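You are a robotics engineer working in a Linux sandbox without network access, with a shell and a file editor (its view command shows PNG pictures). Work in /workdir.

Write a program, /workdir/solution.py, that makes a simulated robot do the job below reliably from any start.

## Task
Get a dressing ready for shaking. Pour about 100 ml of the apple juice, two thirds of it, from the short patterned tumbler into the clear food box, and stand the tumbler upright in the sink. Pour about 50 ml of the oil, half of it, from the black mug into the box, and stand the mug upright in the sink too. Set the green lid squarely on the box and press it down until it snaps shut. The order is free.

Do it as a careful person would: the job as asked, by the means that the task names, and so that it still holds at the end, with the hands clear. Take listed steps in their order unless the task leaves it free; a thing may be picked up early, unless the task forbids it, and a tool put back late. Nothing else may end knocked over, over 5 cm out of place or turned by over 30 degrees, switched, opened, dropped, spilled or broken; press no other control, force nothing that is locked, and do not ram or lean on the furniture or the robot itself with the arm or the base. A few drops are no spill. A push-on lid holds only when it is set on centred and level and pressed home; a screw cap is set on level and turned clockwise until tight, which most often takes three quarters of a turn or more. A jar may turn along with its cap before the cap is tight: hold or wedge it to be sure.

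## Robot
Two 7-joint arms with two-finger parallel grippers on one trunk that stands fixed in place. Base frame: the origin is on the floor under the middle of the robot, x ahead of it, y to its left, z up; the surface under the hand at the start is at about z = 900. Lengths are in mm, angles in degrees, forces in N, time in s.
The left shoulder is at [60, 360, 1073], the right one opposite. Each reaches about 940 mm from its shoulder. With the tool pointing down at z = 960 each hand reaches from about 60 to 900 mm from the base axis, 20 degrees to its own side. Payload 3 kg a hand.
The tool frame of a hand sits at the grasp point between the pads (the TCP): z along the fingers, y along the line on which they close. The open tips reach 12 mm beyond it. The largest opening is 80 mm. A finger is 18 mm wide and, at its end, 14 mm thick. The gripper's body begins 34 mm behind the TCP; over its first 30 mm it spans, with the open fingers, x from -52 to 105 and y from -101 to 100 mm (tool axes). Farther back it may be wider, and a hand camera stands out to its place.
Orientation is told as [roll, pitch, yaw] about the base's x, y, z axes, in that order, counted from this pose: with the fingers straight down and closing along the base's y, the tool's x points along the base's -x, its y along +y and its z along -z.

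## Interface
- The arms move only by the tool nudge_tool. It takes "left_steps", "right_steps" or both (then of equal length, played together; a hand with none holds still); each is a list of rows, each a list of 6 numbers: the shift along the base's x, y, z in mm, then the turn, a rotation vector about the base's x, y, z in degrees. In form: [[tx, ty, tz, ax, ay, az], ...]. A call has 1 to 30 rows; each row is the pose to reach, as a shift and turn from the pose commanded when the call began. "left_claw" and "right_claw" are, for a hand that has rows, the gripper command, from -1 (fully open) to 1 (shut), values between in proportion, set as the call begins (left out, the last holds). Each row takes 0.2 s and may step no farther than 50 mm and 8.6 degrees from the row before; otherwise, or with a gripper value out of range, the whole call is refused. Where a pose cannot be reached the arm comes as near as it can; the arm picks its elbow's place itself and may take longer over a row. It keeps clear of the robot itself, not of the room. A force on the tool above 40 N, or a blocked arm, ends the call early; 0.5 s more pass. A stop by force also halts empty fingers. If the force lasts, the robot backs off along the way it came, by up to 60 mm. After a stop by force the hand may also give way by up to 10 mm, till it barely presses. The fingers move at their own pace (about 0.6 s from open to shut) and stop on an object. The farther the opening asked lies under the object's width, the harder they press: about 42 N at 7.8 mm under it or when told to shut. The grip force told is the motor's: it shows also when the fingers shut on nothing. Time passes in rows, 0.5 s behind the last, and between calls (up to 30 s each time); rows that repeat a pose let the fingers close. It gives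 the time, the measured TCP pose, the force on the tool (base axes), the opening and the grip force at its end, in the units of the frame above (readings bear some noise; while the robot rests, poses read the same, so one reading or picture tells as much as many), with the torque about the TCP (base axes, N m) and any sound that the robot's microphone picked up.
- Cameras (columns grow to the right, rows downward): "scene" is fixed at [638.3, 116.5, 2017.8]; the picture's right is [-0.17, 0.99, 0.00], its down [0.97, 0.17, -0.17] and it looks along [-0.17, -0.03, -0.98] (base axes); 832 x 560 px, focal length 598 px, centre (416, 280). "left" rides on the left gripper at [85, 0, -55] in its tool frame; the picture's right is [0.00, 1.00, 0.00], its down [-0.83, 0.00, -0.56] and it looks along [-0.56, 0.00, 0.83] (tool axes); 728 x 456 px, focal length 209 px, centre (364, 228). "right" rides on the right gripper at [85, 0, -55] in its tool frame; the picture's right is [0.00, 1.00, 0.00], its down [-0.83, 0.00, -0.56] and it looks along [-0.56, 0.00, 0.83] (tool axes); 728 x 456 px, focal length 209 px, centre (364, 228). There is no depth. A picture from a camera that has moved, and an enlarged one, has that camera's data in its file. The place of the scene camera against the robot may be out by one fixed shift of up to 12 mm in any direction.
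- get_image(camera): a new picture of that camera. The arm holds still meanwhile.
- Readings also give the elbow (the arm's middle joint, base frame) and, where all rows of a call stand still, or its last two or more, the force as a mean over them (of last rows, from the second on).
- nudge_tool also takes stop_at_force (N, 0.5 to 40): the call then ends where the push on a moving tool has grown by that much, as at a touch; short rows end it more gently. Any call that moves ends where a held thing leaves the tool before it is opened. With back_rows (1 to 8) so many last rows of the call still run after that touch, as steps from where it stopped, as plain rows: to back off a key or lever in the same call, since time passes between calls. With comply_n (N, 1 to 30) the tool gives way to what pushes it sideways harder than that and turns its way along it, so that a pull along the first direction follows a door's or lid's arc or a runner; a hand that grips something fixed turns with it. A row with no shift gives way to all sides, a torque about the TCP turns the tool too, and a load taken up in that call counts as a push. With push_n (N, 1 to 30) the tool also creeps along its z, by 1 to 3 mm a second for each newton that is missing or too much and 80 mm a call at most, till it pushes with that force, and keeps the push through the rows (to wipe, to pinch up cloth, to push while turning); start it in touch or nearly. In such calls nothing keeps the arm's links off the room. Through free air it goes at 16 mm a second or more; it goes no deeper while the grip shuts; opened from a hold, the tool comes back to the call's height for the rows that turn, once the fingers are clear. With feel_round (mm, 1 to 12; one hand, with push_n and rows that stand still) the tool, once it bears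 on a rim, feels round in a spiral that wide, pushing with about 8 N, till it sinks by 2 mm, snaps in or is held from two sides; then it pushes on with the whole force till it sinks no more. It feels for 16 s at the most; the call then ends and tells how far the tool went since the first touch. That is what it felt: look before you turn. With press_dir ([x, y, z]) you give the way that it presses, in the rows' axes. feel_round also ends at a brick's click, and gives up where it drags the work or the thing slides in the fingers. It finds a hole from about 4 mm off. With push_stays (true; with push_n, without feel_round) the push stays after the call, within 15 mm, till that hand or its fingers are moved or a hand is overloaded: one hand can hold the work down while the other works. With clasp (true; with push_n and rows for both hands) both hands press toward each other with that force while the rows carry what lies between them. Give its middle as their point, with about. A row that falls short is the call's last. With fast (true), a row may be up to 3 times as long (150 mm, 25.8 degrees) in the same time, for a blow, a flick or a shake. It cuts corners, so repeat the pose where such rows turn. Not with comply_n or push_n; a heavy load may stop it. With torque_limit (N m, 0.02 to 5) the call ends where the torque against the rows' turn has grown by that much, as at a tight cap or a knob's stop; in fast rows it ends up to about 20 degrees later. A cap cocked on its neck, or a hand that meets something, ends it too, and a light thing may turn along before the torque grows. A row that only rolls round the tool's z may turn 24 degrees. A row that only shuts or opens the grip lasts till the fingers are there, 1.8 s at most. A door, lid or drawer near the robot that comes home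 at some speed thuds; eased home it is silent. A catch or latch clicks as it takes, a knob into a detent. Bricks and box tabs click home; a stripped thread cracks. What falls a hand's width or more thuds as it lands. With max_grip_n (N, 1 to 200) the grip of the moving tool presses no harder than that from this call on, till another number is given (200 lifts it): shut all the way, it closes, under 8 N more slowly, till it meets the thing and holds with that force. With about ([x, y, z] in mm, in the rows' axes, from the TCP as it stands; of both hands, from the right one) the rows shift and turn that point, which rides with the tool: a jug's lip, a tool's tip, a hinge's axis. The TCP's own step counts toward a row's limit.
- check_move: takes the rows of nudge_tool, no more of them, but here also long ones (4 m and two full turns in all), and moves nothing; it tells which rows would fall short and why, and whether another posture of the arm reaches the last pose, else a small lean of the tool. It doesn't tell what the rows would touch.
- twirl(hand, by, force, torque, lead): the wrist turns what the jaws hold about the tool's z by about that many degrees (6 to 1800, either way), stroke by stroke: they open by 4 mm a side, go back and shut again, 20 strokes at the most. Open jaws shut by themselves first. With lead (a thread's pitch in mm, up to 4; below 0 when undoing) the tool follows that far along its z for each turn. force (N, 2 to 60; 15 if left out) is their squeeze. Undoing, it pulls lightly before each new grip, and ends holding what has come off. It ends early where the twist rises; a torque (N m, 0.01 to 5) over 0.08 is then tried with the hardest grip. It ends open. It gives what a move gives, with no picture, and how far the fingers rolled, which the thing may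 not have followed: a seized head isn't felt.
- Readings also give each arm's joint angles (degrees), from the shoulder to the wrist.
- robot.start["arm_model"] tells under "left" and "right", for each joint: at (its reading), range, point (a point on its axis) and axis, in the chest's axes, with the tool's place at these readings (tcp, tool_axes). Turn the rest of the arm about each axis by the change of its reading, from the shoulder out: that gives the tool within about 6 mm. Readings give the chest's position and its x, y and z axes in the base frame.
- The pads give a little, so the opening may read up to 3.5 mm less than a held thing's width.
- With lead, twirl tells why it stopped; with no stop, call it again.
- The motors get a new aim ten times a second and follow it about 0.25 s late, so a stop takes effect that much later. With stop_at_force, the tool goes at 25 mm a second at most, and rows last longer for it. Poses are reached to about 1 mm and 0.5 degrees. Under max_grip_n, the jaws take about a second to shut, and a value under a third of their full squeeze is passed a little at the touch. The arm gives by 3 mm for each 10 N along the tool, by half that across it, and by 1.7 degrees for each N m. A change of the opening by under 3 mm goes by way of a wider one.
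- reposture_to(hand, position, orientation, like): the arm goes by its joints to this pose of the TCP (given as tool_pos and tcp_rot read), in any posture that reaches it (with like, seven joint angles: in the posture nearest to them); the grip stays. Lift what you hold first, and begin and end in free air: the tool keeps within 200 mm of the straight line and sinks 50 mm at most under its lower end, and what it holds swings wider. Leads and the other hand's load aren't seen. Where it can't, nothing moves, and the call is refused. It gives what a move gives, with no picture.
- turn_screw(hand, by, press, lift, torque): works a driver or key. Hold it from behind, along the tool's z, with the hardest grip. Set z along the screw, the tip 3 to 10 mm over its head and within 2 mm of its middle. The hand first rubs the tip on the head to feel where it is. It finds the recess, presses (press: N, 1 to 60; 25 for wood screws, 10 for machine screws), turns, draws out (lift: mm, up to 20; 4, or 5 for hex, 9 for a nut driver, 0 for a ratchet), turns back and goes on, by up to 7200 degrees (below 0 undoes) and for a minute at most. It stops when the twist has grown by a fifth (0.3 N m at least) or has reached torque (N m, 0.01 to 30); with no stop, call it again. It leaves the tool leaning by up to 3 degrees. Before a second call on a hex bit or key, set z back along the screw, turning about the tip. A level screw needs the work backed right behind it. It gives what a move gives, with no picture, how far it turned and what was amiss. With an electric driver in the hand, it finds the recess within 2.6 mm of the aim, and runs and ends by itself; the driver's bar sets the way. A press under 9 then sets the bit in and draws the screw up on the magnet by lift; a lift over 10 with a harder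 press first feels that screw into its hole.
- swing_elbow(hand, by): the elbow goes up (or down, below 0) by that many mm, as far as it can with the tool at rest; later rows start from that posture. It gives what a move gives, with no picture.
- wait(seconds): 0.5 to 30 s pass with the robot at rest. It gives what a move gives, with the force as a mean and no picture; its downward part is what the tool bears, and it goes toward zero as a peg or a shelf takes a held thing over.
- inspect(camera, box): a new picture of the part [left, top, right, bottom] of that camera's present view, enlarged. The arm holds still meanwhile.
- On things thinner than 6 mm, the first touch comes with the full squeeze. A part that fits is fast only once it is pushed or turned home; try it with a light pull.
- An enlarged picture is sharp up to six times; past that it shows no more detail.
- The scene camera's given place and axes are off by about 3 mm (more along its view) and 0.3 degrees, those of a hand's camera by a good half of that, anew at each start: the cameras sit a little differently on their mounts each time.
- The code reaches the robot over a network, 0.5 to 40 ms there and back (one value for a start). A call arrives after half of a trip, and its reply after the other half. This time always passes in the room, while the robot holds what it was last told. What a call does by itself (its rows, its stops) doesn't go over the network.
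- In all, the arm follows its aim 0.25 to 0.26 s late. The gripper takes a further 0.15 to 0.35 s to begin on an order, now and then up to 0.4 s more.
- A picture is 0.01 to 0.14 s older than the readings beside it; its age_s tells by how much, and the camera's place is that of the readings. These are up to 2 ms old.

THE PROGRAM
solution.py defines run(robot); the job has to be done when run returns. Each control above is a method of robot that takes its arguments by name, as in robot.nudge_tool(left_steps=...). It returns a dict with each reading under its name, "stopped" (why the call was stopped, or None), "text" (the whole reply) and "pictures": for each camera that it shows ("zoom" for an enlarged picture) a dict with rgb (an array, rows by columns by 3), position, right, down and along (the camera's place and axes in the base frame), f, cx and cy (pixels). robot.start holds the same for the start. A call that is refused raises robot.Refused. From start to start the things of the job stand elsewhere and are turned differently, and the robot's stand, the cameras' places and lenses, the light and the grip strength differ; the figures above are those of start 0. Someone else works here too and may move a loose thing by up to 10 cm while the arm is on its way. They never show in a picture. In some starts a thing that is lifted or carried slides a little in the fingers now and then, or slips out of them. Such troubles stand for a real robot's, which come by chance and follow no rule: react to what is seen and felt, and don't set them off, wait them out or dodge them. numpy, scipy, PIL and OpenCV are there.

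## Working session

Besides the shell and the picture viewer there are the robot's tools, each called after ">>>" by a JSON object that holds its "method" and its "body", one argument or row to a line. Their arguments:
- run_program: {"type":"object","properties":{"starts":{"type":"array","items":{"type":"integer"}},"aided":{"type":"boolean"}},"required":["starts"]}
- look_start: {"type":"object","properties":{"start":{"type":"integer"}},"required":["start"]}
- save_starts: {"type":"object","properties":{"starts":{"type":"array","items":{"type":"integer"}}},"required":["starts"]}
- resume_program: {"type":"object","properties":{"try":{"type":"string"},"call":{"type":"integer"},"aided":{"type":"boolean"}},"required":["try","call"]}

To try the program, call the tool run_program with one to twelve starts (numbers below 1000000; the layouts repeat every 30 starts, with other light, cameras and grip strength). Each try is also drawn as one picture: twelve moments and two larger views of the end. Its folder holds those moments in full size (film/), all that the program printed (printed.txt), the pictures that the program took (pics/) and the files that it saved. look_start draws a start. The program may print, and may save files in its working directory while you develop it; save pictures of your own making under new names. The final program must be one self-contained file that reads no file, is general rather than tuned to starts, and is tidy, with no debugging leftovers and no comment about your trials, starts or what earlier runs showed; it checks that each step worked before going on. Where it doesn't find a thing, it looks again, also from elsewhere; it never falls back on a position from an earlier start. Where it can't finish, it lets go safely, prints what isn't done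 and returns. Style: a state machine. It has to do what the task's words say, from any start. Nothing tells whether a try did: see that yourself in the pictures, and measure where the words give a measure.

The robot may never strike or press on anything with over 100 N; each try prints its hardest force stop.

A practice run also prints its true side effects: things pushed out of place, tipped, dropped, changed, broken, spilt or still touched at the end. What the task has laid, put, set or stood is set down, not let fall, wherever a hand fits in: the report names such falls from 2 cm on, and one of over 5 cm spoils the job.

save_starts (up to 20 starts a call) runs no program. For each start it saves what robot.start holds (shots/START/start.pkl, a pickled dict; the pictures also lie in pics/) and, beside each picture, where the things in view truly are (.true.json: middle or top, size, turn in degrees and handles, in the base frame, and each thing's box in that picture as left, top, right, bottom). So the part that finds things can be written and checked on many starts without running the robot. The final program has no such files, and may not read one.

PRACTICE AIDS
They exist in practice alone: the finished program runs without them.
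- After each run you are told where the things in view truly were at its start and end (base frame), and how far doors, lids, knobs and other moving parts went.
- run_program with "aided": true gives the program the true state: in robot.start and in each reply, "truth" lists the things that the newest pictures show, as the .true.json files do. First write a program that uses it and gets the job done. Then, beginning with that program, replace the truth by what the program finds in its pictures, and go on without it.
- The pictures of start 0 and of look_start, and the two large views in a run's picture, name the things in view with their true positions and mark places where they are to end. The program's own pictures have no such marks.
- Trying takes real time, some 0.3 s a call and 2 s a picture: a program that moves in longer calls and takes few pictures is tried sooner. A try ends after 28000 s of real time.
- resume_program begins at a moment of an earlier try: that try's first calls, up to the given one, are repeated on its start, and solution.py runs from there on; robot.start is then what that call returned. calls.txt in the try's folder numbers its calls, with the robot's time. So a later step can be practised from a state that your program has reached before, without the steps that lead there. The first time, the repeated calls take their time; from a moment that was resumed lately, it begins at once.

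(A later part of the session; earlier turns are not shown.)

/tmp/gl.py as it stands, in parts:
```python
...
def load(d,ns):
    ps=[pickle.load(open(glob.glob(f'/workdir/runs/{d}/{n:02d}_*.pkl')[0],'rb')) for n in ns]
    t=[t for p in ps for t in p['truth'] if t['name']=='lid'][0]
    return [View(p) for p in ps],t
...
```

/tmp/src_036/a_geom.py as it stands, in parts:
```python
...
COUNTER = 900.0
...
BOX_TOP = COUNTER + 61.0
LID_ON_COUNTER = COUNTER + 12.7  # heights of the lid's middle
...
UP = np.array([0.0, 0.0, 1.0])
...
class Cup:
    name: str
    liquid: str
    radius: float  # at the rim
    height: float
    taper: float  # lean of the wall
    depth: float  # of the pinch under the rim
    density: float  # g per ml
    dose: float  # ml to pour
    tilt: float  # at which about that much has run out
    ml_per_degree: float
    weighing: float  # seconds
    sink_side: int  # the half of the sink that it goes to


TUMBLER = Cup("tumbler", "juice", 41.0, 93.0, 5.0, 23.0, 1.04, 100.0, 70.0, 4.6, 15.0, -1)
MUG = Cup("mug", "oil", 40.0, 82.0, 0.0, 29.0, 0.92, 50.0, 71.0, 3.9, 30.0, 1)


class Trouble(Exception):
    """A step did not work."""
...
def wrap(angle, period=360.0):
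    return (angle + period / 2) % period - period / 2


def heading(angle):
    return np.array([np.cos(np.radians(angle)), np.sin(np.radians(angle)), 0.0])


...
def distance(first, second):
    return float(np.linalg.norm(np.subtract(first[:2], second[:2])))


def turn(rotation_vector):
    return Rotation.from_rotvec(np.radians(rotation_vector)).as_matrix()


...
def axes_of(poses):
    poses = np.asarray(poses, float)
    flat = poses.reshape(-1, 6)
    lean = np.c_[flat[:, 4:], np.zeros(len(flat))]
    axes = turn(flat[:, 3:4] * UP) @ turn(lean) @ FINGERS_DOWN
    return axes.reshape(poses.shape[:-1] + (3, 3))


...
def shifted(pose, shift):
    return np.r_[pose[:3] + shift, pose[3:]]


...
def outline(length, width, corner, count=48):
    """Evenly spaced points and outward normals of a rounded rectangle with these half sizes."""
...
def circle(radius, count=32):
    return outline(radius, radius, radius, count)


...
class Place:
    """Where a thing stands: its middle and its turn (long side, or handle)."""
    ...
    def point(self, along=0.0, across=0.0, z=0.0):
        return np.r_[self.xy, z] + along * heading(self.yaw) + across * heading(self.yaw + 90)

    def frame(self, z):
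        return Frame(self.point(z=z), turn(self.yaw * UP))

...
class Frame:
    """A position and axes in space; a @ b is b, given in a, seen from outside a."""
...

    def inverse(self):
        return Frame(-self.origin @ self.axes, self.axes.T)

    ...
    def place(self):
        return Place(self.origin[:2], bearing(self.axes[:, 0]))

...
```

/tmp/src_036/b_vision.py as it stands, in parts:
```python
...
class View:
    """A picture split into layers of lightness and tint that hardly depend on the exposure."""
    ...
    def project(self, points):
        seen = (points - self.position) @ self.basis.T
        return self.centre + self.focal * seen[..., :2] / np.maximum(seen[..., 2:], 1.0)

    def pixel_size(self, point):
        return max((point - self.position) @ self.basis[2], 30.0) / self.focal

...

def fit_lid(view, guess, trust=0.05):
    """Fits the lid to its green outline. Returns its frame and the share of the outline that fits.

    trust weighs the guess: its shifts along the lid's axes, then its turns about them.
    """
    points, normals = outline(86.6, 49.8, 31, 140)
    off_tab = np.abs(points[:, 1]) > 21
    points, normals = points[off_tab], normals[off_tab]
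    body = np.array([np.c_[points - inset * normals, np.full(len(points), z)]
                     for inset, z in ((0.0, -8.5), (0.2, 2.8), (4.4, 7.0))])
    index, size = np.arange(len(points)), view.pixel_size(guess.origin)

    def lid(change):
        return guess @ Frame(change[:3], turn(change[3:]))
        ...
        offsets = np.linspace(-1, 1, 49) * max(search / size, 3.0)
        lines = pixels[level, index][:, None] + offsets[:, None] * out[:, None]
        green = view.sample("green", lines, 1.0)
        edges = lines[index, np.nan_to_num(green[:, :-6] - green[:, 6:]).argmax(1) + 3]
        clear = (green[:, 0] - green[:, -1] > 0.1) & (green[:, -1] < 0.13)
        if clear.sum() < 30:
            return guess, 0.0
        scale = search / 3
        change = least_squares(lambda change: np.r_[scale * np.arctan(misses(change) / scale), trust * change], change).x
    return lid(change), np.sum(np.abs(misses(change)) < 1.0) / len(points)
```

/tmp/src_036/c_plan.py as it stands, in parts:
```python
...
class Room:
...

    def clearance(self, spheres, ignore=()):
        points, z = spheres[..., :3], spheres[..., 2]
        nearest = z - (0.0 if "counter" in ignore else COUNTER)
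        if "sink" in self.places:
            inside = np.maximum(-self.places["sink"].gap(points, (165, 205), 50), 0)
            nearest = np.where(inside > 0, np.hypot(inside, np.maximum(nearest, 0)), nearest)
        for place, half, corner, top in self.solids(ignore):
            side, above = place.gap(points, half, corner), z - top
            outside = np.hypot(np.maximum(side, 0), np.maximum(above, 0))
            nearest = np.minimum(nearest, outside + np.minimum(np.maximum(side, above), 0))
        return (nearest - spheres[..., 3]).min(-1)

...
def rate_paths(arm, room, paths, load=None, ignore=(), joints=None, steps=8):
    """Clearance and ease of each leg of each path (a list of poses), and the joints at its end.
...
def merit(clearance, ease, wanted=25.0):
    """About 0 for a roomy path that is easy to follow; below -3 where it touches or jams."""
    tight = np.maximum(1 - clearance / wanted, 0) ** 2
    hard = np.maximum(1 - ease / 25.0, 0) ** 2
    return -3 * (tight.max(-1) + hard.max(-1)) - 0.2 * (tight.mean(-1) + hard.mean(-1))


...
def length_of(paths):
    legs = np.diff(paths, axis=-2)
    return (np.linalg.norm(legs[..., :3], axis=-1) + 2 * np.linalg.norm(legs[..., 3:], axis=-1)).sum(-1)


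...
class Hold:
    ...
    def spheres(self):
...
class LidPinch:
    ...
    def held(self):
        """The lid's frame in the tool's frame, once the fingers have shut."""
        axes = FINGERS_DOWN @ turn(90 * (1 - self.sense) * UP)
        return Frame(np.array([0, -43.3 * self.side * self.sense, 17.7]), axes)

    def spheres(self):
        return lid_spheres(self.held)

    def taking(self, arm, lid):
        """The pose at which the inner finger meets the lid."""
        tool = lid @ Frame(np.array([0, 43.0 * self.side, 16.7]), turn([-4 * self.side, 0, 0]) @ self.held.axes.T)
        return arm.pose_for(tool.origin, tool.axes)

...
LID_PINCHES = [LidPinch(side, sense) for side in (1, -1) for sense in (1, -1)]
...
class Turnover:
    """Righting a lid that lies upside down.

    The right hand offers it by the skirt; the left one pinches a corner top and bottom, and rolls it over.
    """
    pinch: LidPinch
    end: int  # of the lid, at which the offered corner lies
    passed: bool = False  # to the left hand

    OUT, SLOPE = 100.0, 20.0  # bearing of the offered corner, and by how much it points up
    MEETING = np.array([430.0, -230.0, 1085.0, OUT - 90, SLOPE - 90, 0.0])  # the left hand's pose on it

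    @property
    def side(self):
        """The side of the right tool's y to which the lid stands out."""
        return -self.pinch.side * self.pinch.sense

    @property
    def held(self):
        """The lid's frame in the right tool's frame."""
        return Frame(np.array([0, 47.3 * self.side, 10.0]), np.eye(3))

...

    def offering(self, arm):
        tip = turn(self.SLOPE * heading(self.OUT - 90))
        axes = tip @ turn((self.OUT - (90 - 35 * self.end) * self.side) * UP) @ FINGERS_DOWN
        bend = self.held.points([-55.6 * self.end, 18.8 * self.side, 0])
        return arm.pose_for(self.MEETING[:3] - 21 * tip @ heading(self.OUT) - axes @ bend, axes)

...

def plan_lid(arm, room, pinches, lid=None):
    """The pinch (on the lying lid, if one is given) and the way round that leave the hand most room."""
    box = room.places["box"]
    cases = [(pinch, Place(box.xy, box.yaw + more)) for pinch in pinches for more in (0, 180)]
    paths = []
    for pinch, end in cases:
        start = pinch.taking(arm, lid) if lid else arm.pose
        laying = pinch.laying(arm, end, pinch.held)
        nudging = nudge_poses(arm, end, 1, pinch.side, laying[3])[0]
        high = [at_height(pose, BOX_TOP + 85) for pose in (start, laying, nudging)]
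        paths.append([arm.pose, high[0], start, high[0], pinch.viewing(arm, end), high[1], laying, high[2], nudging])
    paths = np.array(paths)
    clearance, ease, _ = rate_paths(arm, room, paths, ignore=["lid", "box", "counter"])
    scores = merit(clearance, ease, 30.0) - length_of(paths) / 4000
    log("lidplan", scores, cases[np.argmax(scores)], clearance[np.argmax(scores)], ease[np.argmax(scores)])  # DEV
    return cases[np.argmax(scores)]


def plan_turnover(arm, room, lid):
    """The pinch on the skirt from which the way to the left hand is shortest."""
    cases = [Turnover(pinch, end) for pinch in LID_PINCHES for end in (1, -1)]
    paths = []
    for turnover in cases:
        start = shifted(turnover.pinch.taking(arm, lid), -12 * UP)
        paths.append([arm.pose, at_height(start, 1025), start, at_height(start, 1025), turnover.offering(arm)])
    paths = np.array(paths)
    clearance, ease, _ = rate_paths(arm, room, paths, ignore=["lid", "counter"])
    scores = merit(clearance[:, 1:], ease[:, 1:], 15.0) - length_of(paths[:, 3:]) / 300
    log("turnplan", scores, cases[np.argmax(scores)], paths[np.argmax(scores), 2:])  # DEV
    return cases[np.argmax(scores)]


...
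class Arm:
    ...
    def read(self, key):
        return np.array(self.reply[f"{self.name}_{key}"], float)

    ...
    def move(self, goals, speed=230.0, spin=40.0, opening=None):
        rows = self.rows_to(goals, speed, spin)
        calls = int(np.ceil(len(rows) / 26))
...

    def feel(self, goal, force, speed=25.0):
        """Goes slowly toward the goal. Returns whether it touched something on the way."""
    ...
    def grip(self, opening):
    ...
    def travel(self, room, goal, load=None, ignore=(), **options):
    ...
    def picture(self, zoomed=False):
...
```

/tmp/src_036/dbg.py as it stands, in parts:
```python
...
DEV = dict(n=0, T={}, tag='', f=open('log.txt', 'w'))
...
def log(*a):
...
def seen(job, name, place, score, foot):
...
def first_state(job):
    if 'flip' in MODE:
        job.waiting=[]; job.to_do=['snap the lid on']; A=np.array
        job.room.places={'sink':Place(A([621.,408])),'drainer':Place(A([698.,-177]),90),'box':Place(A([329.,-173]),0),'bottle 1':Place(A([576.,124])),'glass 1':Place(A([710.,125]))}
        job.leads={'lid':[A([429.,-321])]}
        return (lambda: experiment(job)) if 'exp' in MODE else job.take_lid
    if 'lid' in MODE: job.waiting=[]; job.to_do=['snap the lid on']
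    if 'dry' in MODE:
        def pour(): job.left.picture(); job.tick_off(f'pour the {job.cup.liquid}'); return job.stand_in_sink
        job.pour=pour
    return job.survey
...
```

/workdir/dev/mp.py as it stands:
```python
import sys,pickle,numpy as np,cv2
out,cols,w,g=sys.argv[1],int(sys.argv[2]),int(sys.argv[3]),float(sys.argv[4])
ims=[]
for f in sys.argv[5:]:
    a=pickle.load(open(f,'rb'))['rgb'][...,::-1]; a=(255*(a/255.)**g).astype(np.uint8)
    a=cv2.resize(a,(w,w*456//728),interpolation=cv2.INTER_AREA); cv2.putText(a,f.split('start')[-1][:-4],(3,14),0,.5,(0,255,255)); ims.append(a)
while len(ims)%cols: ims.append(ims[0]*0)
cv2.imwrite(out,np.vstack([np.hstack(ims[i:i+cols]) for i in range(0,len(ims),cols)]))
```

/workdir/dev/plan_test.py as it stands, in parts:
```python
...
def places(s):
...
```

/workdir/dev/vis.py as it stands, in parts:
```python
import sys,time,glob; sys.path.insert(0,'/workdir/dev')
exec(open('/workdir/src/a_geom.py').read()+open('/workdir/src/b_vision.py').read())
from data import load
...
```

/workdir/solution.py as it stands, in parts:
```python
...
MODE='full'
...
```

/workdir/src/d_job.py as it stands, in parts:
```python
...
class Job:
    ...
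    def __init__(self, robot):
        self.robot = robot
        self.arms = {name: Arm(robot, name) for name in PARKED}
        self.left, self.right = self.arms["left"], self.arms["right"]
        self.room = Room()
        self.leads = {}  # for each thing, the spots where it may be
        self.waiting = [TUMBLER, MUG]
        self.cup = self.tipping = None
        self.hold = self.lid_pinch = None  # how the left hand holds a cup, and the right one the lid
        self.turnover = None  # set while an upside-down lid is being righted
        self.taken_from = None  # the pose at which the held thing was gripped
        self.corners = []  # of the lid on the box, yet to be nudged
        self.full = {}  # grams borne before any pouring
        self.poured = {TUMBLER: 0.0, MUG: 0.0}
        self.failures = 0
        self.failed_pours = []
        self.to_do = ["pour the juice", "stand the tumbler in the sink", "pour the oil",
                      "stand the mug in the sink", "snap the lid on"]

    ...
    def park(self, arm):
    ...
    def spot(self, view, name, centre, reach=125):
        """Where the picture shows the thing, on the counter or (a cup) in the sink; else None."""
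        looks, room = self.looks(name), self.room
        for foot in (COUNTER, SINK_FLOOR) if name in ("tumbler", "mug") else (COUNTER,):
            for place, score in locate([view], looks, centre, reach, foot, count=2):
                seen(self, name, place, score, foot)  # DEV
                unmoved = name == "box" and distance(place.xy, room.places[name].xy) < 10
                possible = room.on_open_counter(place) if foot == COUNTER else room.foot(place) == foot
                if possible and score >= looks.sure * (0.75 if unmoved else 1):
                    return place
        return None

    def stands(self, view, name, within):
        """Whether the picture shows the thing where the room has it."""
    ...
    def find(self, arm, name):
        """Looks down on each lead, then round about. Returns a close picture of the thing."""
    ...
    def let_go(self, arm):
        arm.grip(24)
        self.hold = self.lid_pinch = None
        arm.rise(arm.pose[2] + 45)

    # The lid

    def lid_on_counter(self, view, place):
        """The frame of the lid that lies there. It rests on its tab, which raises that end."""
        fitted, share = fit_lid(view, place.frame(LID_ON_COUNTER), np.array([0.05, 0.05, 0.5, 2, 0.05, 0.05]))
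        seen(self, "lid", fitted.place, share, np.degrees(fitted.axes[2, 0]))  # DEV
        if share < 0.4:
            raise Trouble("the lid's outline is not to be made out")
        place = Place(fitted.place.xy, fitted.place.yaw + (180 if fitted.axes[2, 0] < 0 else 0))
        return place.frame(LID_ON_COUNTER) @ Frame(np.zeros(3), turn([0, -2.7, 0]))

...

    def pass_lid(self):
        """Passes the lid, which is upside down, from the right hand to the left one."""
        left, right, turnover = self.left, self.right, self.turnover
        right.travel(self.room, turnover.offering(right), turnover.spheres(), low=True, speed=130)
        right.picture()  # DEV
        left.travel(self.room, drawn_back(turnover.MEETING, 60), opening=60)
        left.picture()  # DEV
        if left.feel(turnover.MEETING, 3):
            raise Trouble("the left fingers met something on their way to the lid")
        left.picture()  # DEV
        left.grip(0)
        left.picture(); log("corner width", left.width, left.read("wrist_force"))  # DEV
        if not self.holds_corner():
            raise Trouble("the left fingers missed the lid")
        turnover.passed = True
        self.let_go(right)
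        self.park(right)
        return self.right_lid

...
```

```bash
cd /workdir; python - <<'EOF'
p='src/b_vision.py'; s=open(p).read()
s=s.replace('''def fit_lid(view, guess, trust=0.05):
    """Fits the lid to its green outline. Returns its frame and the share of the outline that fits.

    trust weighs the guess: its shifts along the lid's axes, then its turns about them.
    """
''','''def sight_lid(view, xy):
    """The frame of the lid near xy, however it lies, from its green silhouette; None if it is not there."""
    near = np.r_[xy, COUNTER + 35]
    size = view.pixel_size(near)
    green = cv2.GaussianBlur(view.layers["green"], (0, 0), 1.0)
    contours, _ = cv2.findContours(np.uint8(green > 0.13), cv2.RETR_EXTERNAL, cv2.CHAIN_APPROX_SIMPLE)
    patches = [contour[:, 0] for contour in contours if cv2.contourArea(contour) * size ** 2 > 3500]
    points, normals = outline(86.0, 49.9, 30.7, 60)
    body = [np.c_[points - inset * normals, np.full(60, z)] for inset, z in ((0, -8.5), (0.2, 6.1), (3.4, 9.3))]
    flaps = [(x, y, z) for x in (-86, 86) for y in (-24.5, 24.5) for z in (0, -18)]
    body, ways = np.vstack([*body, flaps]), circle(1, 48)[1]
    for patch in sorted(patches, key=lambda patch: distance(patch.mean(0), view.project(near))):
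        farthest = patch[np.argmax(patch @ ways.T, 0)]
        whole = np.all((farthest > 2) & (farthest < 2 * view.centre - 2), 1)
        reaches = np.sum(farthest * ways, 1)

        def misses(change, guess):
            pixels = view.project((guess @ Frame(change[:3], turn(change[3:]))).points(body))
            return ((pixels @ ways.T).max(0) - reaches)[whole] * size

        if whole.sum() > 20:
            guesses = [Frame(near, turn(yaw * UP) @ turn([roll, 0, 0]))
                       for yaw in (0, 45, 90, 135) for roll in (-145, -35, 35, 145)]
            fits = [(least_squares(misses, np.zeros(6), loss="cauchy", max_nfev=60, args=(guess,)), guess)
                    for guess in guesses]
            fit, guess = min(fits, key=lambda pair: pair[0].cost)
            if np.median(np.abs(fit.fun)) < 1.0:
                return guess @ Frame(fit.x[:3], turn(fit.x[3:]))
    return None


def fit_lid(view, guess):
    """Fits the lid to its green outline. Returns its frame and the share of the outline that fits."""
''')
s=s.replace("trust * change], change).x","0.05 * change], change).x")
open(p,'w').write(s)
EOF
cat > /tmp/gl3.py <<'EOF'
import pickle,glob,sys,time
src=''.join(open(f'/workdir/src/{f}.py').read() for f in ('a_geom','b_vision','c_plan')); exec(src)
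np.set_printoptions(precision=1, suppress=True, linewidth=200)
from multiprocessing import Pool
def one(f):
    p=pickle.load(open(f,'rb')); t=[t for t in p['truth'] if t['name']=='lid']
    if not t or distance(p['position'],t[0]['centre'])>200 or p['position'][2]>1200: return None
    t=t[0]; c=np.array(t['centre']); v=View(p)
    near=p['position'][:2] if p['f']>300 else c[:2]
    l=sight_lid(v,np.array(near))
    tag='%-34s %s off %3d tilt %3d'%(f[14:-13],'Z' if p['f']>300 else 'n',distance(p['position'],c),t['tilt'])
    if l is None: return tag+' NONE'
    x=l.axes[:,0]*np.sign(l.axes[:,0]@heading(t['yaw']))
    bad=np.linalg.norm(l.origin-c)>6 or abs(l.tilt-t['tilt'])>4 or (t['tilt']==3 and x[2]<0.02)
    return tag+' err %s tilt %.1f dyaw %.1f rise %.1f %s'%(l.origin-c,l.tilt,wrap(l.place.yaw-t['yaw'],180),np.degrees(x[2]),'BAD' if bad else '')
fs=[f for r in ('028','029','030','031','034','035','036') for f in sorted(glob.glob(f'/workdir/runs/{r}_*/*_take_lid.pkl'))]
with Pool(4) as P: out=[o for o in P.map(one,fs) if o]
for k in 'Zn':
    o=[l for l in out if f' {k} off' in l]; print(k,len(o),'bad',sum('BAD' in l or 'NONE' in l for l in o))
    print('\n'.join([l for l in o if 'BAD' in l or 'NONE' in l][:22]))
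    print(' '.join(l.split('rise')[1].strip() for l in o if 'tilt   3' in l and 'rise' in l))
EOF
nproc; time python /tmp/gl3.py
```

```text
2
Z 64 bad 48
028_start6/15                      Z off   4 tilt   3 err [-0.5 -0.7  1.3] tilt 3.1 dyaw 0.2 rise -3.0 BAD
028_start7/15                      Z off   2 tilt   3 err [-0.2 -0.8  2. ] tilt 3.9 dyaw 0.1 rise -3.5 BAD
028_start8/15                      Z off   0 tilt   3 err [ 0.3 -1.5 -0.6] tilt 3.2 dyaw 0.4 rise -3.1 BAD
028_start9/15                      Z off   2 tilt   3 err [ 2.  -1.5 -1.7] tilt 4.0 dyaw 0.4 rise -3.6 BAD
028_start9/19                      Z off  49 tilt   3 err [1.  0.6 0.4] tilt 4.1 dyaw 0.7 rise -4.0 BAD
028_start9/20                      Z off   2 tilt   3 err [ 2.   0.1 -0.5] tilt 4.2 dyaw 0.5 rise -4.2 BAD
029_start10/15                     Z off   0 tilt   3 err [ 1.1  0.7 -0.5] tilt 2.8 dyaw 0.1 rise -2.7 BAD
029_start11/15                     Z off   2 tilt   3 err [-1.1 -1.1  0. ] tilt 4.4 dyaw 0.2 rise -3.9 BAD
029_start12/15                     Z off   3 tilt   3 err [ 1.4  1.1 -2.8] tilt 3.6 dyaw 0.4 rise -3.2 BAD
029_start13/15                     Z off   3 tilt   3 err [-0.6 -0.2  0.8] tilt 3.5 dyaw 0.0 rise -3.1 BAD
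029_start15/15                     Z off  10 tilt   3 err [ 2.7  1.1 -0.5] tilt 3.5 dyaw 0.1 rise -3.4 BAD
029_start17/22                     Z off   6 tilt   3 err [-0.3  2.8  0.4] tilt 4.2 dyaw 0.0 rise -4.1 BAD
029_start18/15                     Z off  12 tilt   3 err [3.5 2.2 2.1] tilt 3.6 dyaw -0.0 rise -3.6 BAD
030_start14/15                     Z off   3 tilt   3 err [-1.3 -1.3  1.5] tilt 3.1 dyaw 0.4 rise -2.9 BAD
030_start19/15                     Z off   3 tilt   3 err [-2.1  0.7 -0.3] tilt 3.5 dyaw 0.2 rise -3.3 BAD
030_start19/19                     Z off  36 tilt   3 err [-1.  -2.1 -0.6] tilt 4.0 dyaw -0.0 rise -4.0 BAD
030_start20/15                     Z off   2 tilt   3 err [-1.6  2.5  2.9] tilt 4.0 dyaw 0.2 rise -3.5 BAD
030_start21/15                     Z off   3 tilt   3 err [-0.1  0.3 -1.5] tilt 3.8 dyaw -0.1 rise -3.8 BAD
030_start22/15                     Z off   7 tilt   3 err [-2.9  0.2  2.9] tilt 4.2 dyaw 0.1 rise -3.4 BAD
030_start22/19                     Z off   1 tilt   3 err [-0.4 -2.2  3.2] tilt 3.8 dyaw 0.2 rise -3.6 BAD
030_start23/15                     Z off   4 tilt   3 err [ 1.3  2.  -1. ] tilt 3.5 dyaw 0.0 rise -3.1 BAD
030_start24/15                     Z off   4 tilt   3 err [-2.7 -1.   4.9] tilt 3.7 dyaw 0.2 rise -3.7 BAD
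-3.0 BAD -3.5 BAD -3.1 BAD -3.6 BAD -4.0 BAD -4.2 BAD -2.7 BAD -3.9 BAD -3.2 BAD -3.1 BAD -3.4 BAD -4.1 BAD -3.6 BAD -2.9 BAD -3.3 BAD -4.0 BAD -3.5 BAD -3.8 BAD -3.4 BAD -3.6 BAD -3.1 BAD -3.7 BAD -2.2 BAD -3.1 BAD -2.8 BAD -4.0 BAD -4.8 BAD -3.9 BAD -4.9 BAD -3.0 BAD -3.3 BAD -3.0 BAD -4.1 BAD -3.4 BAD -3.0 BAD -4.0 BAD -3.3 BAD -2.9 BAD -3.6 BAD -4.3 BAD -3.7 BAD
n 68 bad 46
028_start6/16                      n off  98 tilt   3 err [-1.1  1.  -0.4] tilt 1.8 dyaw 0.1 rise -1.8 BAD
028_start7/16                      n off  99 tilt   3 err [ 0.1 -0.1 -0.3] tilt 1.8 dyaw 0.1 rise -1.4 BAD
028_start8/16                      n off 101 tilt   3 err [-0.7  1.8 -1.5] tilt 2.8 dyaw 0.6 rise -1.6 BAD
028_start9/16                      n off 104 tilt   3 err [ 0.7  2.6 -2.5] tilt 1.3 dyaw 0.7 rise -1.3 BAD
028_start9/21                      n off 102 tilt   3 err [ 1.3  2.2 -4.1] tilt 3.9 dyaw -0.7 rise -2.0 BAD
029_start10/16                     n off  99 tilt   3 err [-0.4  2.9 -1.4] tilt 1.7 dyaw 0.3 rise -1.6 BAD
029_start11/16                     n off 102 tilt   3 err [-1.   0.2 -1.6] tilt 3.1 dyaw 0.3 rise -1.7 BAD
029_start12/16                     n off  99 tilt   3 err [-0.7  2.9 -3.9] tilt 2.3 dyaw 0.4 rise -2.2 BAD
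029_start13/16                     n off  99 tilt   3 err [ 0.5  0.5 -1.4] tilt 1.9 dyaw 0.2 rise -0.4 BAD
029_start15/16                     n off  99 tilt   3 err [-0.9  3.9 -1.4] tilt 2.1 dyaw 0.0 rise -1.9 BAD
029_start17/23                     n off  95 tilt   3 err [-3.6  1.  -2. ] tilt 2.9 dyaw -0.4 rise -2.6 BAD
029_start18/16                     n off  97 tilt   3 err [ 1.6 -2.1  3. ] tilt 3.7 dyaw -0.2 rise -3.7 BAD
030_start14/16                     n off  90 tilt   3 err [-1.   0.2  1.3] tilt 3.7 dyaw -0.1 rise -3.7 BAD
030_start19/16                     n off  99 tilt   3 err [-1.8 -0.7 -2.8] tilt 2.5 dyaw -0.0 rise -2.4 BAD
030_start19/18                     n off  97 tilt  12 err [-3.5 -0.4 -7.6] tilt 18.7 dyaw 2.1 rise -0.6 BAD
030_start19/20                     n off 104 tilt   3 err [-1.7 -0.9 -2.6] tilt 2.4 dyaw 0.1 rise -2.0 BAD
030_start20/16                     n off  95 tilt   3 err [-1.2 -1.3  0.5] tilt 2.2 dyaw -0.1 rise -2.2 BAD
030_start21/16                     n off  93 tilt   3 err [-1.7 -1.7 -0.6] tilt 4.2 dyaw -0.2 rise -4.1 BAD
030_start22/16                     n off  98 tilt   3 err [-0.4 -2.4 -0.1] tilt 1.7 dyaw -0.0 rise -1.7 BAD
030_start22/20                     n off 103 tilt   3 err [-1.  -2.4 -0.8] tilt 2.0 dyaw 0.2 rise -1.8 BAD
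030_start23/16                     n off  96 tilt   3 err [ 1.  -1.3  0.8] tilt 3.7 dyaw -0.3 rise -3.7 BAD
030_start24/16                     n off  98 tilt   3 err [ 0.4 -2.5  0.6] tilt 2.1 dyaw 0.2 rise -1.7 BAD
-1.8 BAD -1.4 BAD -1.6 BAD -1.3 BAD -2.0 BAD -1.6 BAD -1.7 BAD -2.2 BAD -0.4 BAD -1.9 BAD -2.6 BAD -3.7 BAD -3.7 BAD -2.4 BAD -2.0 BAD -2.2 BAD -4.1 BAD -1.7 BAD -1.8 BAD -3.7 BAD -1.7 BAD -2.1 BAD -3.5 BAD -2.3 BAD -3.3 BAD -5.2 BAD -2.3 BAD -3.6 BAD -5.2 BAD -2.5 BAD -3.1 BAD -3.2 BAD -3.2 BAD -3.1 BAD -3.4 BAD -1.5 BAD -3.4 BAD -3.7 BAD -1.7 BAD -3.4 BAD -3.9 BAD -1.5 BAD -2.3 BAD
real	0m16.640s
user	0m31.060s
sys	0m0.671s
```

```bash
cd /workdir; sed -i "s/x\[2\]<0.02/x[2]>-0.005/; s/    print(' '.join(l.split.*//" /tmp/gl3.py; python /tmp/gl3.py
```

```text
Z 64 bad 7
036_start33/23                     Z off 146 tilt  45 err [ -0.5   3.6 -10. ] tilt 38.0 dyaw 0.7 rise 1.5 BAD
036_start33/24                     Z off 147 tilt  45 err [ 24.  -31.1 -68.3] tilt 39.6 dyaw 1.6 rise -1.0 BAD
036_start33/25                     Z off 166 tilt  45 err [-28.5  19.  -77.7] tilt 51.3 dyaw 60.1 rise 31.6 BAD
036_start33/26                     Z off 191 tilt  45 err [ 236.9 -168.4 -440.2] tilt 88.0 dyaw 87.6 rise -46.3 BAD
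036_start33/31                     Z off   8 tilt  45 err [ 1.1  0.6 -5.9] tilt 45.5 dyaw -0.1 rise 0.2 BAD
036_start33/34                     Z off  12 tilt  45 err [ 1.4  0.5 -5.9] tilt 45.6 dyaw -0.0 rise 0.5 BAD
036_start33/37                     Z off  11 tilt  45 err [ 1.3  0.7 -5.8] tilt 45.6 dyaw -0.1 rise 0.5 BAD
n 68 bad 4
030_start19/18                     n off  97 tilt  12 err [-3.5 -0.4 -7.6] tilt 18.7 dyaw 2.1 rise -0.6 BAD
036_start33/18                     n off  97 tilt   3 err [ 0.   3.7 -5.3] tilt 5.3 dyaw -0.6 rise -3.4 BAD
036_start33/28                     n off  98 tilt  45 err [-0.   4.9 -6.2] tilt 37.0 dyaw 0.5 rise -0.2 BAD
036_start33/30                     n off  98 tilt  45 err [ 0.7  4.8 -5.1] tilt 41.0 dyaw 0.1 rise 2.2 BAD
```

```bash
cd /workdir; python - <<'EOF'
def sub(p,*pairs):
    s=open(p).read()
    for a,b in pairs:
        assert s.count(a)==1,(p,a,s.count(a))
        s=s.replace(a,b)
    open(p,'w').write(s)
sub('src/a_geom.py',('''    def inverse(self):''','''    def turned(self, rotation_vector):
        return Frame(self.origin, self.axes @ turn(rotation_vector))

    def inverse(self):'''))
sub('src/b_vision.py',('''            if np.median(np.abs(fit.fun)) < 1.0:
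                return guess @ Frame(fit.x[:3], turn(fit.x[3:]))
''','''            lid = guess @ Frame(fit.x[:3], turn(fit.x[3:]))
            if np.median(np.abs(fit.fun)) < 1.0 and COUNTER - 10 < lid.origin[2] < COUNTER + 110:
                return lid
'''))
sub('src/c_plan.py',('''    def clearance(self, spheres, ignore=()):
        points, z = spheres[..., :3], spheres[..., 2]
        nearest = z - (0.0 if "counter" in ignore else COUNTER)
''','''    def clearance(self, spheres, ignore=()):
        """ignore names what is meant to be touched; the counter then only counts as a little lower."""
        points, z = spheres[..., :3], spheres[..., 2]
        nearest = z - COUNTER + (15 if "counter" in ignore else 0)
'''),
('''    side: int
    sense: int

''','''    side: int
    sense: int

    PRESS = 2.5  # how far the fingers go on after the touch

'''),
('''    OUT, SLOPE =''','''    PRESS = 0.5
    OUT, SLOPE ='''),
('''    def offering(self, arm):''','''    def taking(self, arm, lid):
        return self.pinch.taking(arm, lid @ Frame(6.5 * UP, turn([180, 0, 0])))

    def offering(self, arm):'''),
('''    scores = merit(clearance, ease, 30.0) - length_of(paths) / 4000
    log("lidplan"''','''    clearance[:, :3] = rate_paths(arm, room, paths[:, :4], ignore=["lid", "counter"])[0]
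    scores = merit(clearance, ease, 30.0) - length_of(paths) / 4000 - unsteadiness(paths[:, 2], lid, box)
    log("lidplan"'''),
('''def plan_lid(arm''','''def unsteadiness(touches, lid, box):
    """A lid that rests on the box bears a touch best on the side toward the box's middle."""
    raised = lid is not None and lid.origin[2] > COUNTER + 25
    return np.linalg.norm(touches[:, :2] - box.xy, axis=1) / 40 if raised else 0.0


def plan_lid(arm'''),
('''        start = shifted(turnover.pinch.taking(arm, lid), -12 * UP)
''','''        start = turnover.taking(arm, lid)
'''),
('''    log("turnplan"''','''    scores -= unsteadiness(paths[:, 2], lid, room.places["box"])
    log("turnplan"'''),
)
p='src/d_job.py'; s=open(p).read()
a=s.index('    def lid_on_counter(self'); b=s.index('    def pass_lid(self):')
s=s[:a]+'''    def find_lid(self):
        """The lid's frame. Lying flat on the counter it rests on its tab, which raises that end."""
        view = self.find(self.right, "lid")
        lid = sight_lid(view, self.room.places["lid"].xy)
        if lid is None:
            raise Trouble("the lid's outline is not to be made out")
        seen(self, "lid", lid.place, lid.tilt, lid.origin[2])  # DEV
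        flat = lid.tilt < 8 and lid.origin[2] < COUNTER + 24
        if lid.axes[:, 0] @ (UP if flat else self.tab) < 0:
            lid = lid.turned(180 * UP)
        return lid.place.frame(LID_ON_COUNTER).turned([0, -2.7, 0]) if flat else lid

    def take_lid(self):
        """Pinches the lid by its border or, if it is upside down, by its skirt."""
        arm, room = self.right, self.room
        self.park(self.left)
        lid = self.find_lid()
        if lid.tilt < 4 and np.linalg.norm(lid.origin - room.places["box"].point(z=BOX_TOP)) < 10:
            return self.press_lid
        upright = lid.tilt < 90
        pinch = plan_lid(arm, room, LID_PINCHES, lid)[0] if upright else plan_turnover(arm, room, lid)
        touch, out = pinch.taking(arm, lid), lid.axes[:, 2] * (1 if upright else -1)
        arm.travel(room, shifted(touch, 60 * out), ignore=["lid"], opening=30)
        again = sight_lid(arm.picture(), lid.origin[:2])
        log("again", again and again.origin - lid.origin)  # DEV
        if again is None or distance(again.origin, lid.origin) > 10:
            raise Trouble("the lid is no longer where it was")
        arm.move([shifted(touch, 15 * out)], speed=100)
        if not arm.feel(shifted(touch, -10 * out), 2, speed=10) or (arm.pose - touch)[:3] @ out > 8:
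            raise Trouble("the fingers did not meet the lid where they should")
        log("lid touch", (arm.pose - touch)[:3] @ out)  # DEV
        arm.move([shifted(arm.pose, -pinch.PRESS * out)])
        arm.grip(0)
        log("lid width", arm.width, pinch)  # DEV
        if not (7 < arm.width < 16 if upright else 1 < arm.width < 5):
            raise Trouble("the fingers missed the lid's edge")
        self.lid_pinch, self.turnover = (pinch, None) if upright else (None, pinch)
        self.taken_from = arm.pose
        del room.places["lid"]
        arm.move([shifted(arm.pose, 30 * UP)], speed=80)
        return self.lay_lid if upright else self.pass_lid

'''+s[b:]
open(p,'w').write(s)
sub('src/d_job.py',('''                    return place
        return None
''','''                    return place
        lid = sight_lid(view, centre) if name == "lid" else None
        return lid and lid.place
'''),
('''        arm.grip(24)
        self.hold = self.lid_pinch = None
''','''        arm.grip(24)
        if self.lid_pinch:
            self.tab = axes_of(arm.pose) @ self.lid_pinch.held.axes[:, 0]
        self.hold = self.lid_pinch = None
'''),
('''        self.corners = []  # of''','''        self.tab = UP  # the way that the lid's tab pointed when it was last held
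        self.corners = []  # of'''))
sub('src/dbg.py',('''    if 'flip' in MODE:''','''    if 'lean' in MODE:
        job.waiting=[]; job.to_do=['snap the lid on']; A=np.array
        job.room.places={'sink':Place(A([721.,358])),'drainer':Place(A([798.,-227]),90),'box':Place(A([430.,-177.6]),38.1),'bottle 1':Place(A([676.,74])),'glass 1':Place(A([810.,75]))}
        job.leads={'lid':[A([435.,-168]),A([490.,-371])]}; job.tab=heading(38); job.failures=1
        return job.take_lid
    if 'flip' in MODE:'''))
EOF
./build.sh lean; grep -n "" runs/036_start33/calls.txt | sed -n 86,100p; python /tmp/lp.py | sed 's/np.float64//' | awk '{printf "%s;  ", $0} NR%2==0{print ""}'
```

```text
1575 ../solution.py
86:86 454.5 s nudge_tool
87:87 457.5 s nudge_tool
88:88 457.5 s get_image
89:89 459.6 s nudge_tool
90:90 459.6 s get_image
91:91 459.7 s get_image
92:92 461.6 s nudge_tool
93:93 463.1 s nudge_tool
94:94 464.2 s nudge_tool
95:95 466.1 s nudge_tool
96:96 466.1 s inspect
97:97 468.3 s nudge_tool
98:98 468.3 s inspect
99:99 470.8 s nudge_tool
100:100 470.8 s inspect
0 -1 -1 199 c 30 e 15 yaw 90 19 | carry c 50 e 22 ((1025.0),);  1 1 -1 -90 c 13 e 18 yaw 90 90 | carry c 35 e 22 ((1025.0),);  
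2 -1 -1 266 c 30 e 16 yaw 90 86 | carry c 31 e 25 ((1025.0),);  3 -1 -1 38 c 30 e 14 yaw 90 218 | carry c 37 e 18 ((1025.0),);  
4 1 1 80 c 13 e 13 yaw -90 80 | carry c 48 e 23 ((1025.0),);  5 -1 -1 -150 c 30 e 17 yaw 90 30 | carry c 36 e 24 ((1025.0),);  
6 -1 -1 -90 c 30 e 14 yaw 90 90 | carry c 38 e 21 ((1025.0),);  7 1 -1 0 c 13 e 21 yaw 90 180 | carry c 60 e 24 ((1025.0),);  
8 1 1 -26 c 13 e 17 yaw -90 -26 | carry c 43 e 19 ((1025.0),);  9 1 -1 -90 c 13 e 17 yaw 90 90 | carry c 38 e 16 ((1025.0),);  
10 1 1 325 c 13 e 17 yaw -90 -35 | carry c 56 e 19 ((1025.0),);  11 -1 -1 -159 c 30 e 8 yaw 90 21 | carry c 49 e 17 ((1025.0),);  
12 1 -1 -148 c 13 e 16 yaw 90 32 | carry c 37 e 34 ((1025.0),);  13 -1 -1 -174 c 30 e 14 yaw 90 6 | carry c 53 e 21 ((1025.0),);  
14 1 1 0 c 13 e 14 yaw -90 0 | carry c 40 e 14 ((1025.0),);  15 1 -1 276 c 13 e 26 yaw 90 96 | carry c 36 e 29 ((1025.0),);  
16 1 -1 198 c 13 e 20 yaw 90 18 | carry c 39 e 34 ((1025.0),);  17 1 -1 188 c 13 e 25 yaw 90 8 | carry c 39 e 35 ((1025.0),);  
18 1 1 -2 c 13 e 21 yaw -90 -2 | carry c 60 e 27 ((1025.0),);  19 1 1 159 c 13 e 12 yaw -90 159 | carry c 36 e 23 ((1025.0),);  
20 -1 -1 -177 c 30 e 16 yaw 90 3 | carry c 56 e 23 ((1025.0),);  21 -1 -1 215 c 30 e 17 yaw 90 35 | carry c 33 e 25 ((1025.0),);  
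22 1 -1 335 c 13 e 28 yaw 90 155 | carry c 54 e 28 ((1025.0),);  23 1 1 11 c 13 e 26 yaw -90 11 | carry c 42 e 31 ((1025.0),);  
24 1 -1 274 c 13 e 26 yaw 90 94 | carry c 35 e 25 ((1025.0),);  25 -1 -1 9 c 30 e 14 yaw 90 189 | carry c 38 e 20 ((1025.0),);  
26 1 1 6 c 13 e 17 yaw -90 6 | carry c 58 e 18 ((1025.0),);  27 -1 -1 321 c 30 e 14 yaw 90 141 | carry c 36 e 20 ((1025.0),);  
28 -1 -1 191 c 30 e 23 yaw 90 11 | carry c 37 e 30 ((1025.0),);  29 1 1 10 c 12 e 17 yaw -90 10 | carry c 38 e 23 ((1025.0),);  
```

>>> {"method": "resume_program", "body": {
  "try": "036_start33",
  "call": 94,
  "aided": true
}}

```text
start 33: the program ran to its end; ended at 519 s after 41 calls; force stops 0; side effects: none; picture: runs/037_start33/film.png
truly, at the start (base frame, mm): patterned tumbler middle [752.0, 9.0, 946.0], turned -78.0 degrees; food box middle [427.0, -178.0, 930.0], turned 38.0 degrees; sink bowl top [721.0, 358.0, 750.0], turned -90.0 degrees; mug middle [384.0, 431.0, 941.0], turned -150.0 degrees; beer bottle middle [676.0, 74.0, 1004.0], turned -90.0 degrees; table fork middle [549.0, 112.0, 907.0], turned -17.0 degrees; lid middle [490.0, -371.0, 913.0], turned -90.0 degrees; dish brush middle [589.0, 25.0, 922.0], turned -24.0 degrees; dish drainer middle [798.0, -227.0, 950.0], turned -90.0 degrees; tall glass middle [810.0, 75.0, 964.0], turned -82.0 degrees
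truly, at the end (base frame, mm): patterned tumbler middle [670.0, 252.0, 796.0], turned -155.0 degrees; food box middle [425.0, -177.0, 930.0], turned 39.0 degrees; sink bowl top [721.0, 358.0, 750.0], turned -90.0 degrees; mug middle [641.0, 433.0, 791.0], turned -145.0 degrees; sink plug middle [465.0, 580.0, 913.0], turned -90.0 degrees; spoon middle [475.0, 750.0, 909.0], turned -78.0 degrees
truly, parts that move: soap pump slides from 0 (shut) to 11 (open) mm: -0 at the start, -0 to -0 on the way, -0 at the end; tap lever turns from 0 (shut) to 40 (open) degrees: 0 at the start, 0 to 0 on the way, 0 at the end; mixer tap spout turns from 0 (shut) to 60 (open) degrees: 24 at the start, 24 to 24 on the way, 24 at the end; relief valve slides from 0 (shut) to 8 (open) mm: -0 at the start, -0 to -0 on the way, -0 at the end; sprayer plunger slides from 0 (shut) to 85 (open) mm: 0 at the start, 0 to 0 on the way, 0 at the end; thumb lever turns from 0 (shut) to 14 (open) degrees: -0 at the start, -0 to -0 on the way, -0 at the end
lay_lid: the right hand stopped on its way: stopped in row 9 (right hand): the held thing left the tool; the commanded pose is now the measured one
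take_lid: the lid is no longer where it was
take_lid: no clear way for the right hand
take_lid: no clear way for the right hand
Not done: snap the lid on
```

```bash
cd /workdir; cat runs/037_start33/log.txt | cut -c1-250; python - <<'EOF'
import pickle,glob,numpy as np
for f in sorted(glob.glob('/workdir/runs/037_start33/*.pkl')):
    p=pickle.load(open(f,'rb')); l=[t for t in p['truth'] if t['name']=='lid']
    print(f[-18:], l and (l[0]['centre'],l[0].get('yaw'),l[0].get('tilt')), p['reply']['right_tool_pos'],p['reply']['time'])
EOF
python dev/mp.py /tmp/m.png 3 480 0.8 runs/037_start33/{02,03,05,06,07,08,09,10,11}_*.pkl
```

```text
== take_lid 464.2
travel [ 487.9 -137.5 1089.2   30.    -0.    20. ] [125.7 120.5 115.4 115.4] [35.5 36.9 49.3 61.4] 1099.7
   seen 1 lid [ 489.7 -237.9] 47.5 score 0.3 900.0 err (array([  8.7, -14.9,   1.5]), 45)
   seen 1 lid [ 524.9 -203.1] 42.5 score 0.2 900.0 err (array([43.9, 19.9, -3.5]), 45)
travel [ 535.3 -192.  1089.2   30.    -0.    20. ] [115.4 115.4 115.4 116.5] [61.4 61.6 63.6 64.4] 1089.25
   seen 2 lid [ 478.6 -223.4] 46.0 score 0.49 900.0 err (array([-2.4, -0.4,  0. ]), 45)
   seen 2 lid [ 482.6 -221.9] 45.99 score 45.2 934.75 err (array([ 1.6,  1.1, -0. ]), 45)
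lidplan [ -3.3  -4.4  -7.1  -7.1 -10.4 -12.2 -14.1 -14.1] (LidPinch(side=1, sense=1), Place(xy=array([ 430. , -177.6]), yaw=38.1)) [ 61.5   6.7   9.2 107.3 148.   89.2  96.6  70. ] [47.9 44.1 44.5 35.8 28.4 23.7 26.  38.2]
travel [ 500.1 -238.4 1019.3   45.9   41.2    0.2] [116.5  92.1  66.5  63. ] [64.4 55.2 52.5 52.2] 1089.25
again [-0.2  3.   2.3]
lid touch 2.57
lid width 10.6 LidPinch(side=1, sense=1)
== lay_lid 479.4
lidplan [-0.3 -1.4] (LidPinch(side=1, sense=1), Place(xy=array([ 430. , -177.6]), yaw=38.1)) [ 29.6  25.3  29.6 107.1 148.   89.2  96.6  70. ] [45.8 45.5 45.8 35.8 28.4 23.7 26.  38.2]
travel [ 491.6 -215.7 1046.    38.1    0.     0. ] [15.5 27.9 46.9 60.3] [45.6 40.3 35.8 35.8] 1025.0
  NOTE t 482.1 ['heard: thud'] stopped in row 9 (right hand): the held thing left the tool; the commanded pose is now the [ 490.8 -216.7 1045.4]
   moved food box [ 427. -178.  930.] -> [ 425. -177.  930.] 39.0 tilt 0
== recover_lid 482.1
== take_lid 486.7
travel [ 543.7 -186.2 1089.2   30.    -0.    20. ] [126.4 121.1 117.5 117.5] [41.3 42.8 55.4 61.9] 1100.0
   seen 6 lid [ 508.4 -215.2] 41.0 score 0.26 900.0 err (array([36.4, -7.2,  1. ]), 90)
   seen 6 lid [ 477.2 -240.8] 39.0 score 0.25 900.0 err (array([  5.2, -32.8,  -1. ]), 90)
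   seen 6 lid [ 468.4 -205.1] 39.55 score 79.07 949.6 err (array([-3.6,  2.9, -0.5]), 90)
lidplan [-34.9 -48.7 -36.  -36.  -14.5 -28.5 -15.2 -16.1] (LidPinch(side=-1, sense=1), Place(xy=array([ 430. , -177.6]), yaw=38.1)) [ -1.2 -32.5 -29.8  87.6 148.   89.2  96.6  70. ] [27.1 27.2 27.2 27.4 30.7 27.  29.3 41.8]
travel [ 423.5 -155.1 1006.3   37.4  -75.    -3.8] [117.5  71.1  27.4  14.5] [61.9 42.2 29.7 29.7] 1089.25
again [ 27.6 -23.5  10.6]
== recover_lid 492.7
== take_lid 497.9
travel [ 468.4 -144.1 1089.2   90.     0.    20. ] [ 68.2  74.9 109.5 115.4] [31.  27.8 30.8 49. ] 1100.0
   seen 10 lid [ 515.8 -220.3] 41.0 score 0.25 900.0 err (array([ 43.8, -12.3,   1. ]), 90)
   seen 10 lid [ 475.3 -243.2] 40.0 score 0.24 900.0 err (array([  3.3, -35.2,   0. ]), 90)
   seen 10 lid [ 471.8 -205.5] 39.67 score 88.32 942.68 err (array([-0.2,  2.5, -0.3]), 90)
lidplan [ -50.8  -71.3  -51.   -51.8  -17.1 -212.6  -17.4  -18.9] (LidPinch(side=-1, sense=1), Place(xy=array([ 430. , -177.6]), yaw=38.1)) [-12.2 -38.5 -38.5  76.4 148.   89.2  96.6  70. ] [25.6 29.5 29.5 29.6 30.7 27.  29.3 41.8]
travel [ 424.3 -146.9  987.9   40.7  -84.3    1.6] [115.4  90.3  31.4  -9.3] [48.9 28.6 27.5 32.7] 1089.25
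== recover_lid 502.4
== take_lid 508.1
travel [ 471.8 -144.5 1089.2   90.     0.    20. ] [160.4 137.9 115.4 115.4] [53.9 51.6 49.4 49.4] 1134.25
   seen 13 lid [ 513.5 -221. ] 40.0 score 0.24 900.0 err (array([ 41.5, -13. ,   0. ]), 90)
   seen 13 lid [ 474.5 -243.6] 40.0 score 0.24 900.0 err (array([  2.5, -35.6,   0. ]), 90)
   seen 13 lid [ 471.6 -205.3] 39.77 score 87.38 942.65 err (array([-0.4,  2.7, -0.2]), 90)
lidplan [-49.4 -67.6 -49.7 -50.5 -16.9 -66.3 -17.1 -18.7] (LidPinch(side=-1, sense=1), Place(xy=array([ 430. , -177.6]), yaw=38.1)) [-11.2 -38.  -38.   77.4 148.   89.2  96.6  70. ] [25.8 29.4 29.4 29.6 30.7 27.  29.3 41.8]
travel [ 424.6 -147.2  989.1   40.9  -83.4    1.8] [115.4  90.4  32.6  -7.1] [49.4 28.9 27.7 32.6] 1089.25
== recover_lid 509.9
== finish 515.6
travel [ 330. -640. 1280.    0.    0.    0.] [160.4 169.5 286.7 294.5] [54.4 43.7 44.2 58.2] 1134.25
33/01_take_lid.pkl ([481.0, -223.0, 940.0], -134.0, 45) [487.7, -138.2, 1090.4] 466.1
33/02_take_lid.pkl ([481.0, -223.0, 940.0], -134.0, 45) [536.8, -190.4, 1090.5] 468.0
33/03_take_lid.pkl ([481.0, -223.0, 940.0], -134.0, 45) [498.5, -237.3, 1019.5] 471.1
t33/04_lay_lid.pkl ([472.0, -208.0, 949.0], -140.0, 90) [436.6, -169.4, 1099.7] 464.2
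t33/05_lay_lid.pkl ([472.0, -208.0, 949.0], -140.0, 90) [490.8, -216.7, 1045.4] 482.1
33/06_take_lid.pkl ([472.0, -208.0, 949.0], -140.0, 90) [545.9, -186.1, 1090.0] 488.5
33/07_take_lid.pkl ([472.0, -208.0, 949.0], -140.0, 90) [424.6, -154.2, 1006.3] 492.7
33/08_take_lid.pkl ([472.0, -208.0, 949.0], -140.0, 90) [436.6, -169.4, 1099.7] 464.2
33/09_take_lid.pkl ([472.0, -208.0, 949.0], -140.0, 90) [424.6, -154.2, 1006.3] 492.7
33/10_take_lid.pkl ([472.0, -208.0, 949.0], -140.0, 90) [467.9, -143.2, 1090.0] 502.4
33/11_take_lid.pkl ([472.0, -208.0, 949.0], -140.0, 90) [436.6, -169.4, 1099.7] 464.2
33/12_take_lid.pkl ([472.0, -208.0, 949.0], -140.0, 90) [467.9, -143.2, 1090.0] 502.4
33/13_take_lid.pkl ([472.0, -208.0, 949.0], -140.0, 90) [471.1, -143.9, 1089.0] 509.9
33/14_take_lid.pkl ([472.0, -208.0, 949.0], -140.0, 90) [436.6, -169.4, 1099.7] 464.2
33/15_take_lid.pkl ([472.0, -208.0, 949.0], -140.0, 90) [471.1, -143.9, 1089.0] 509.9
```

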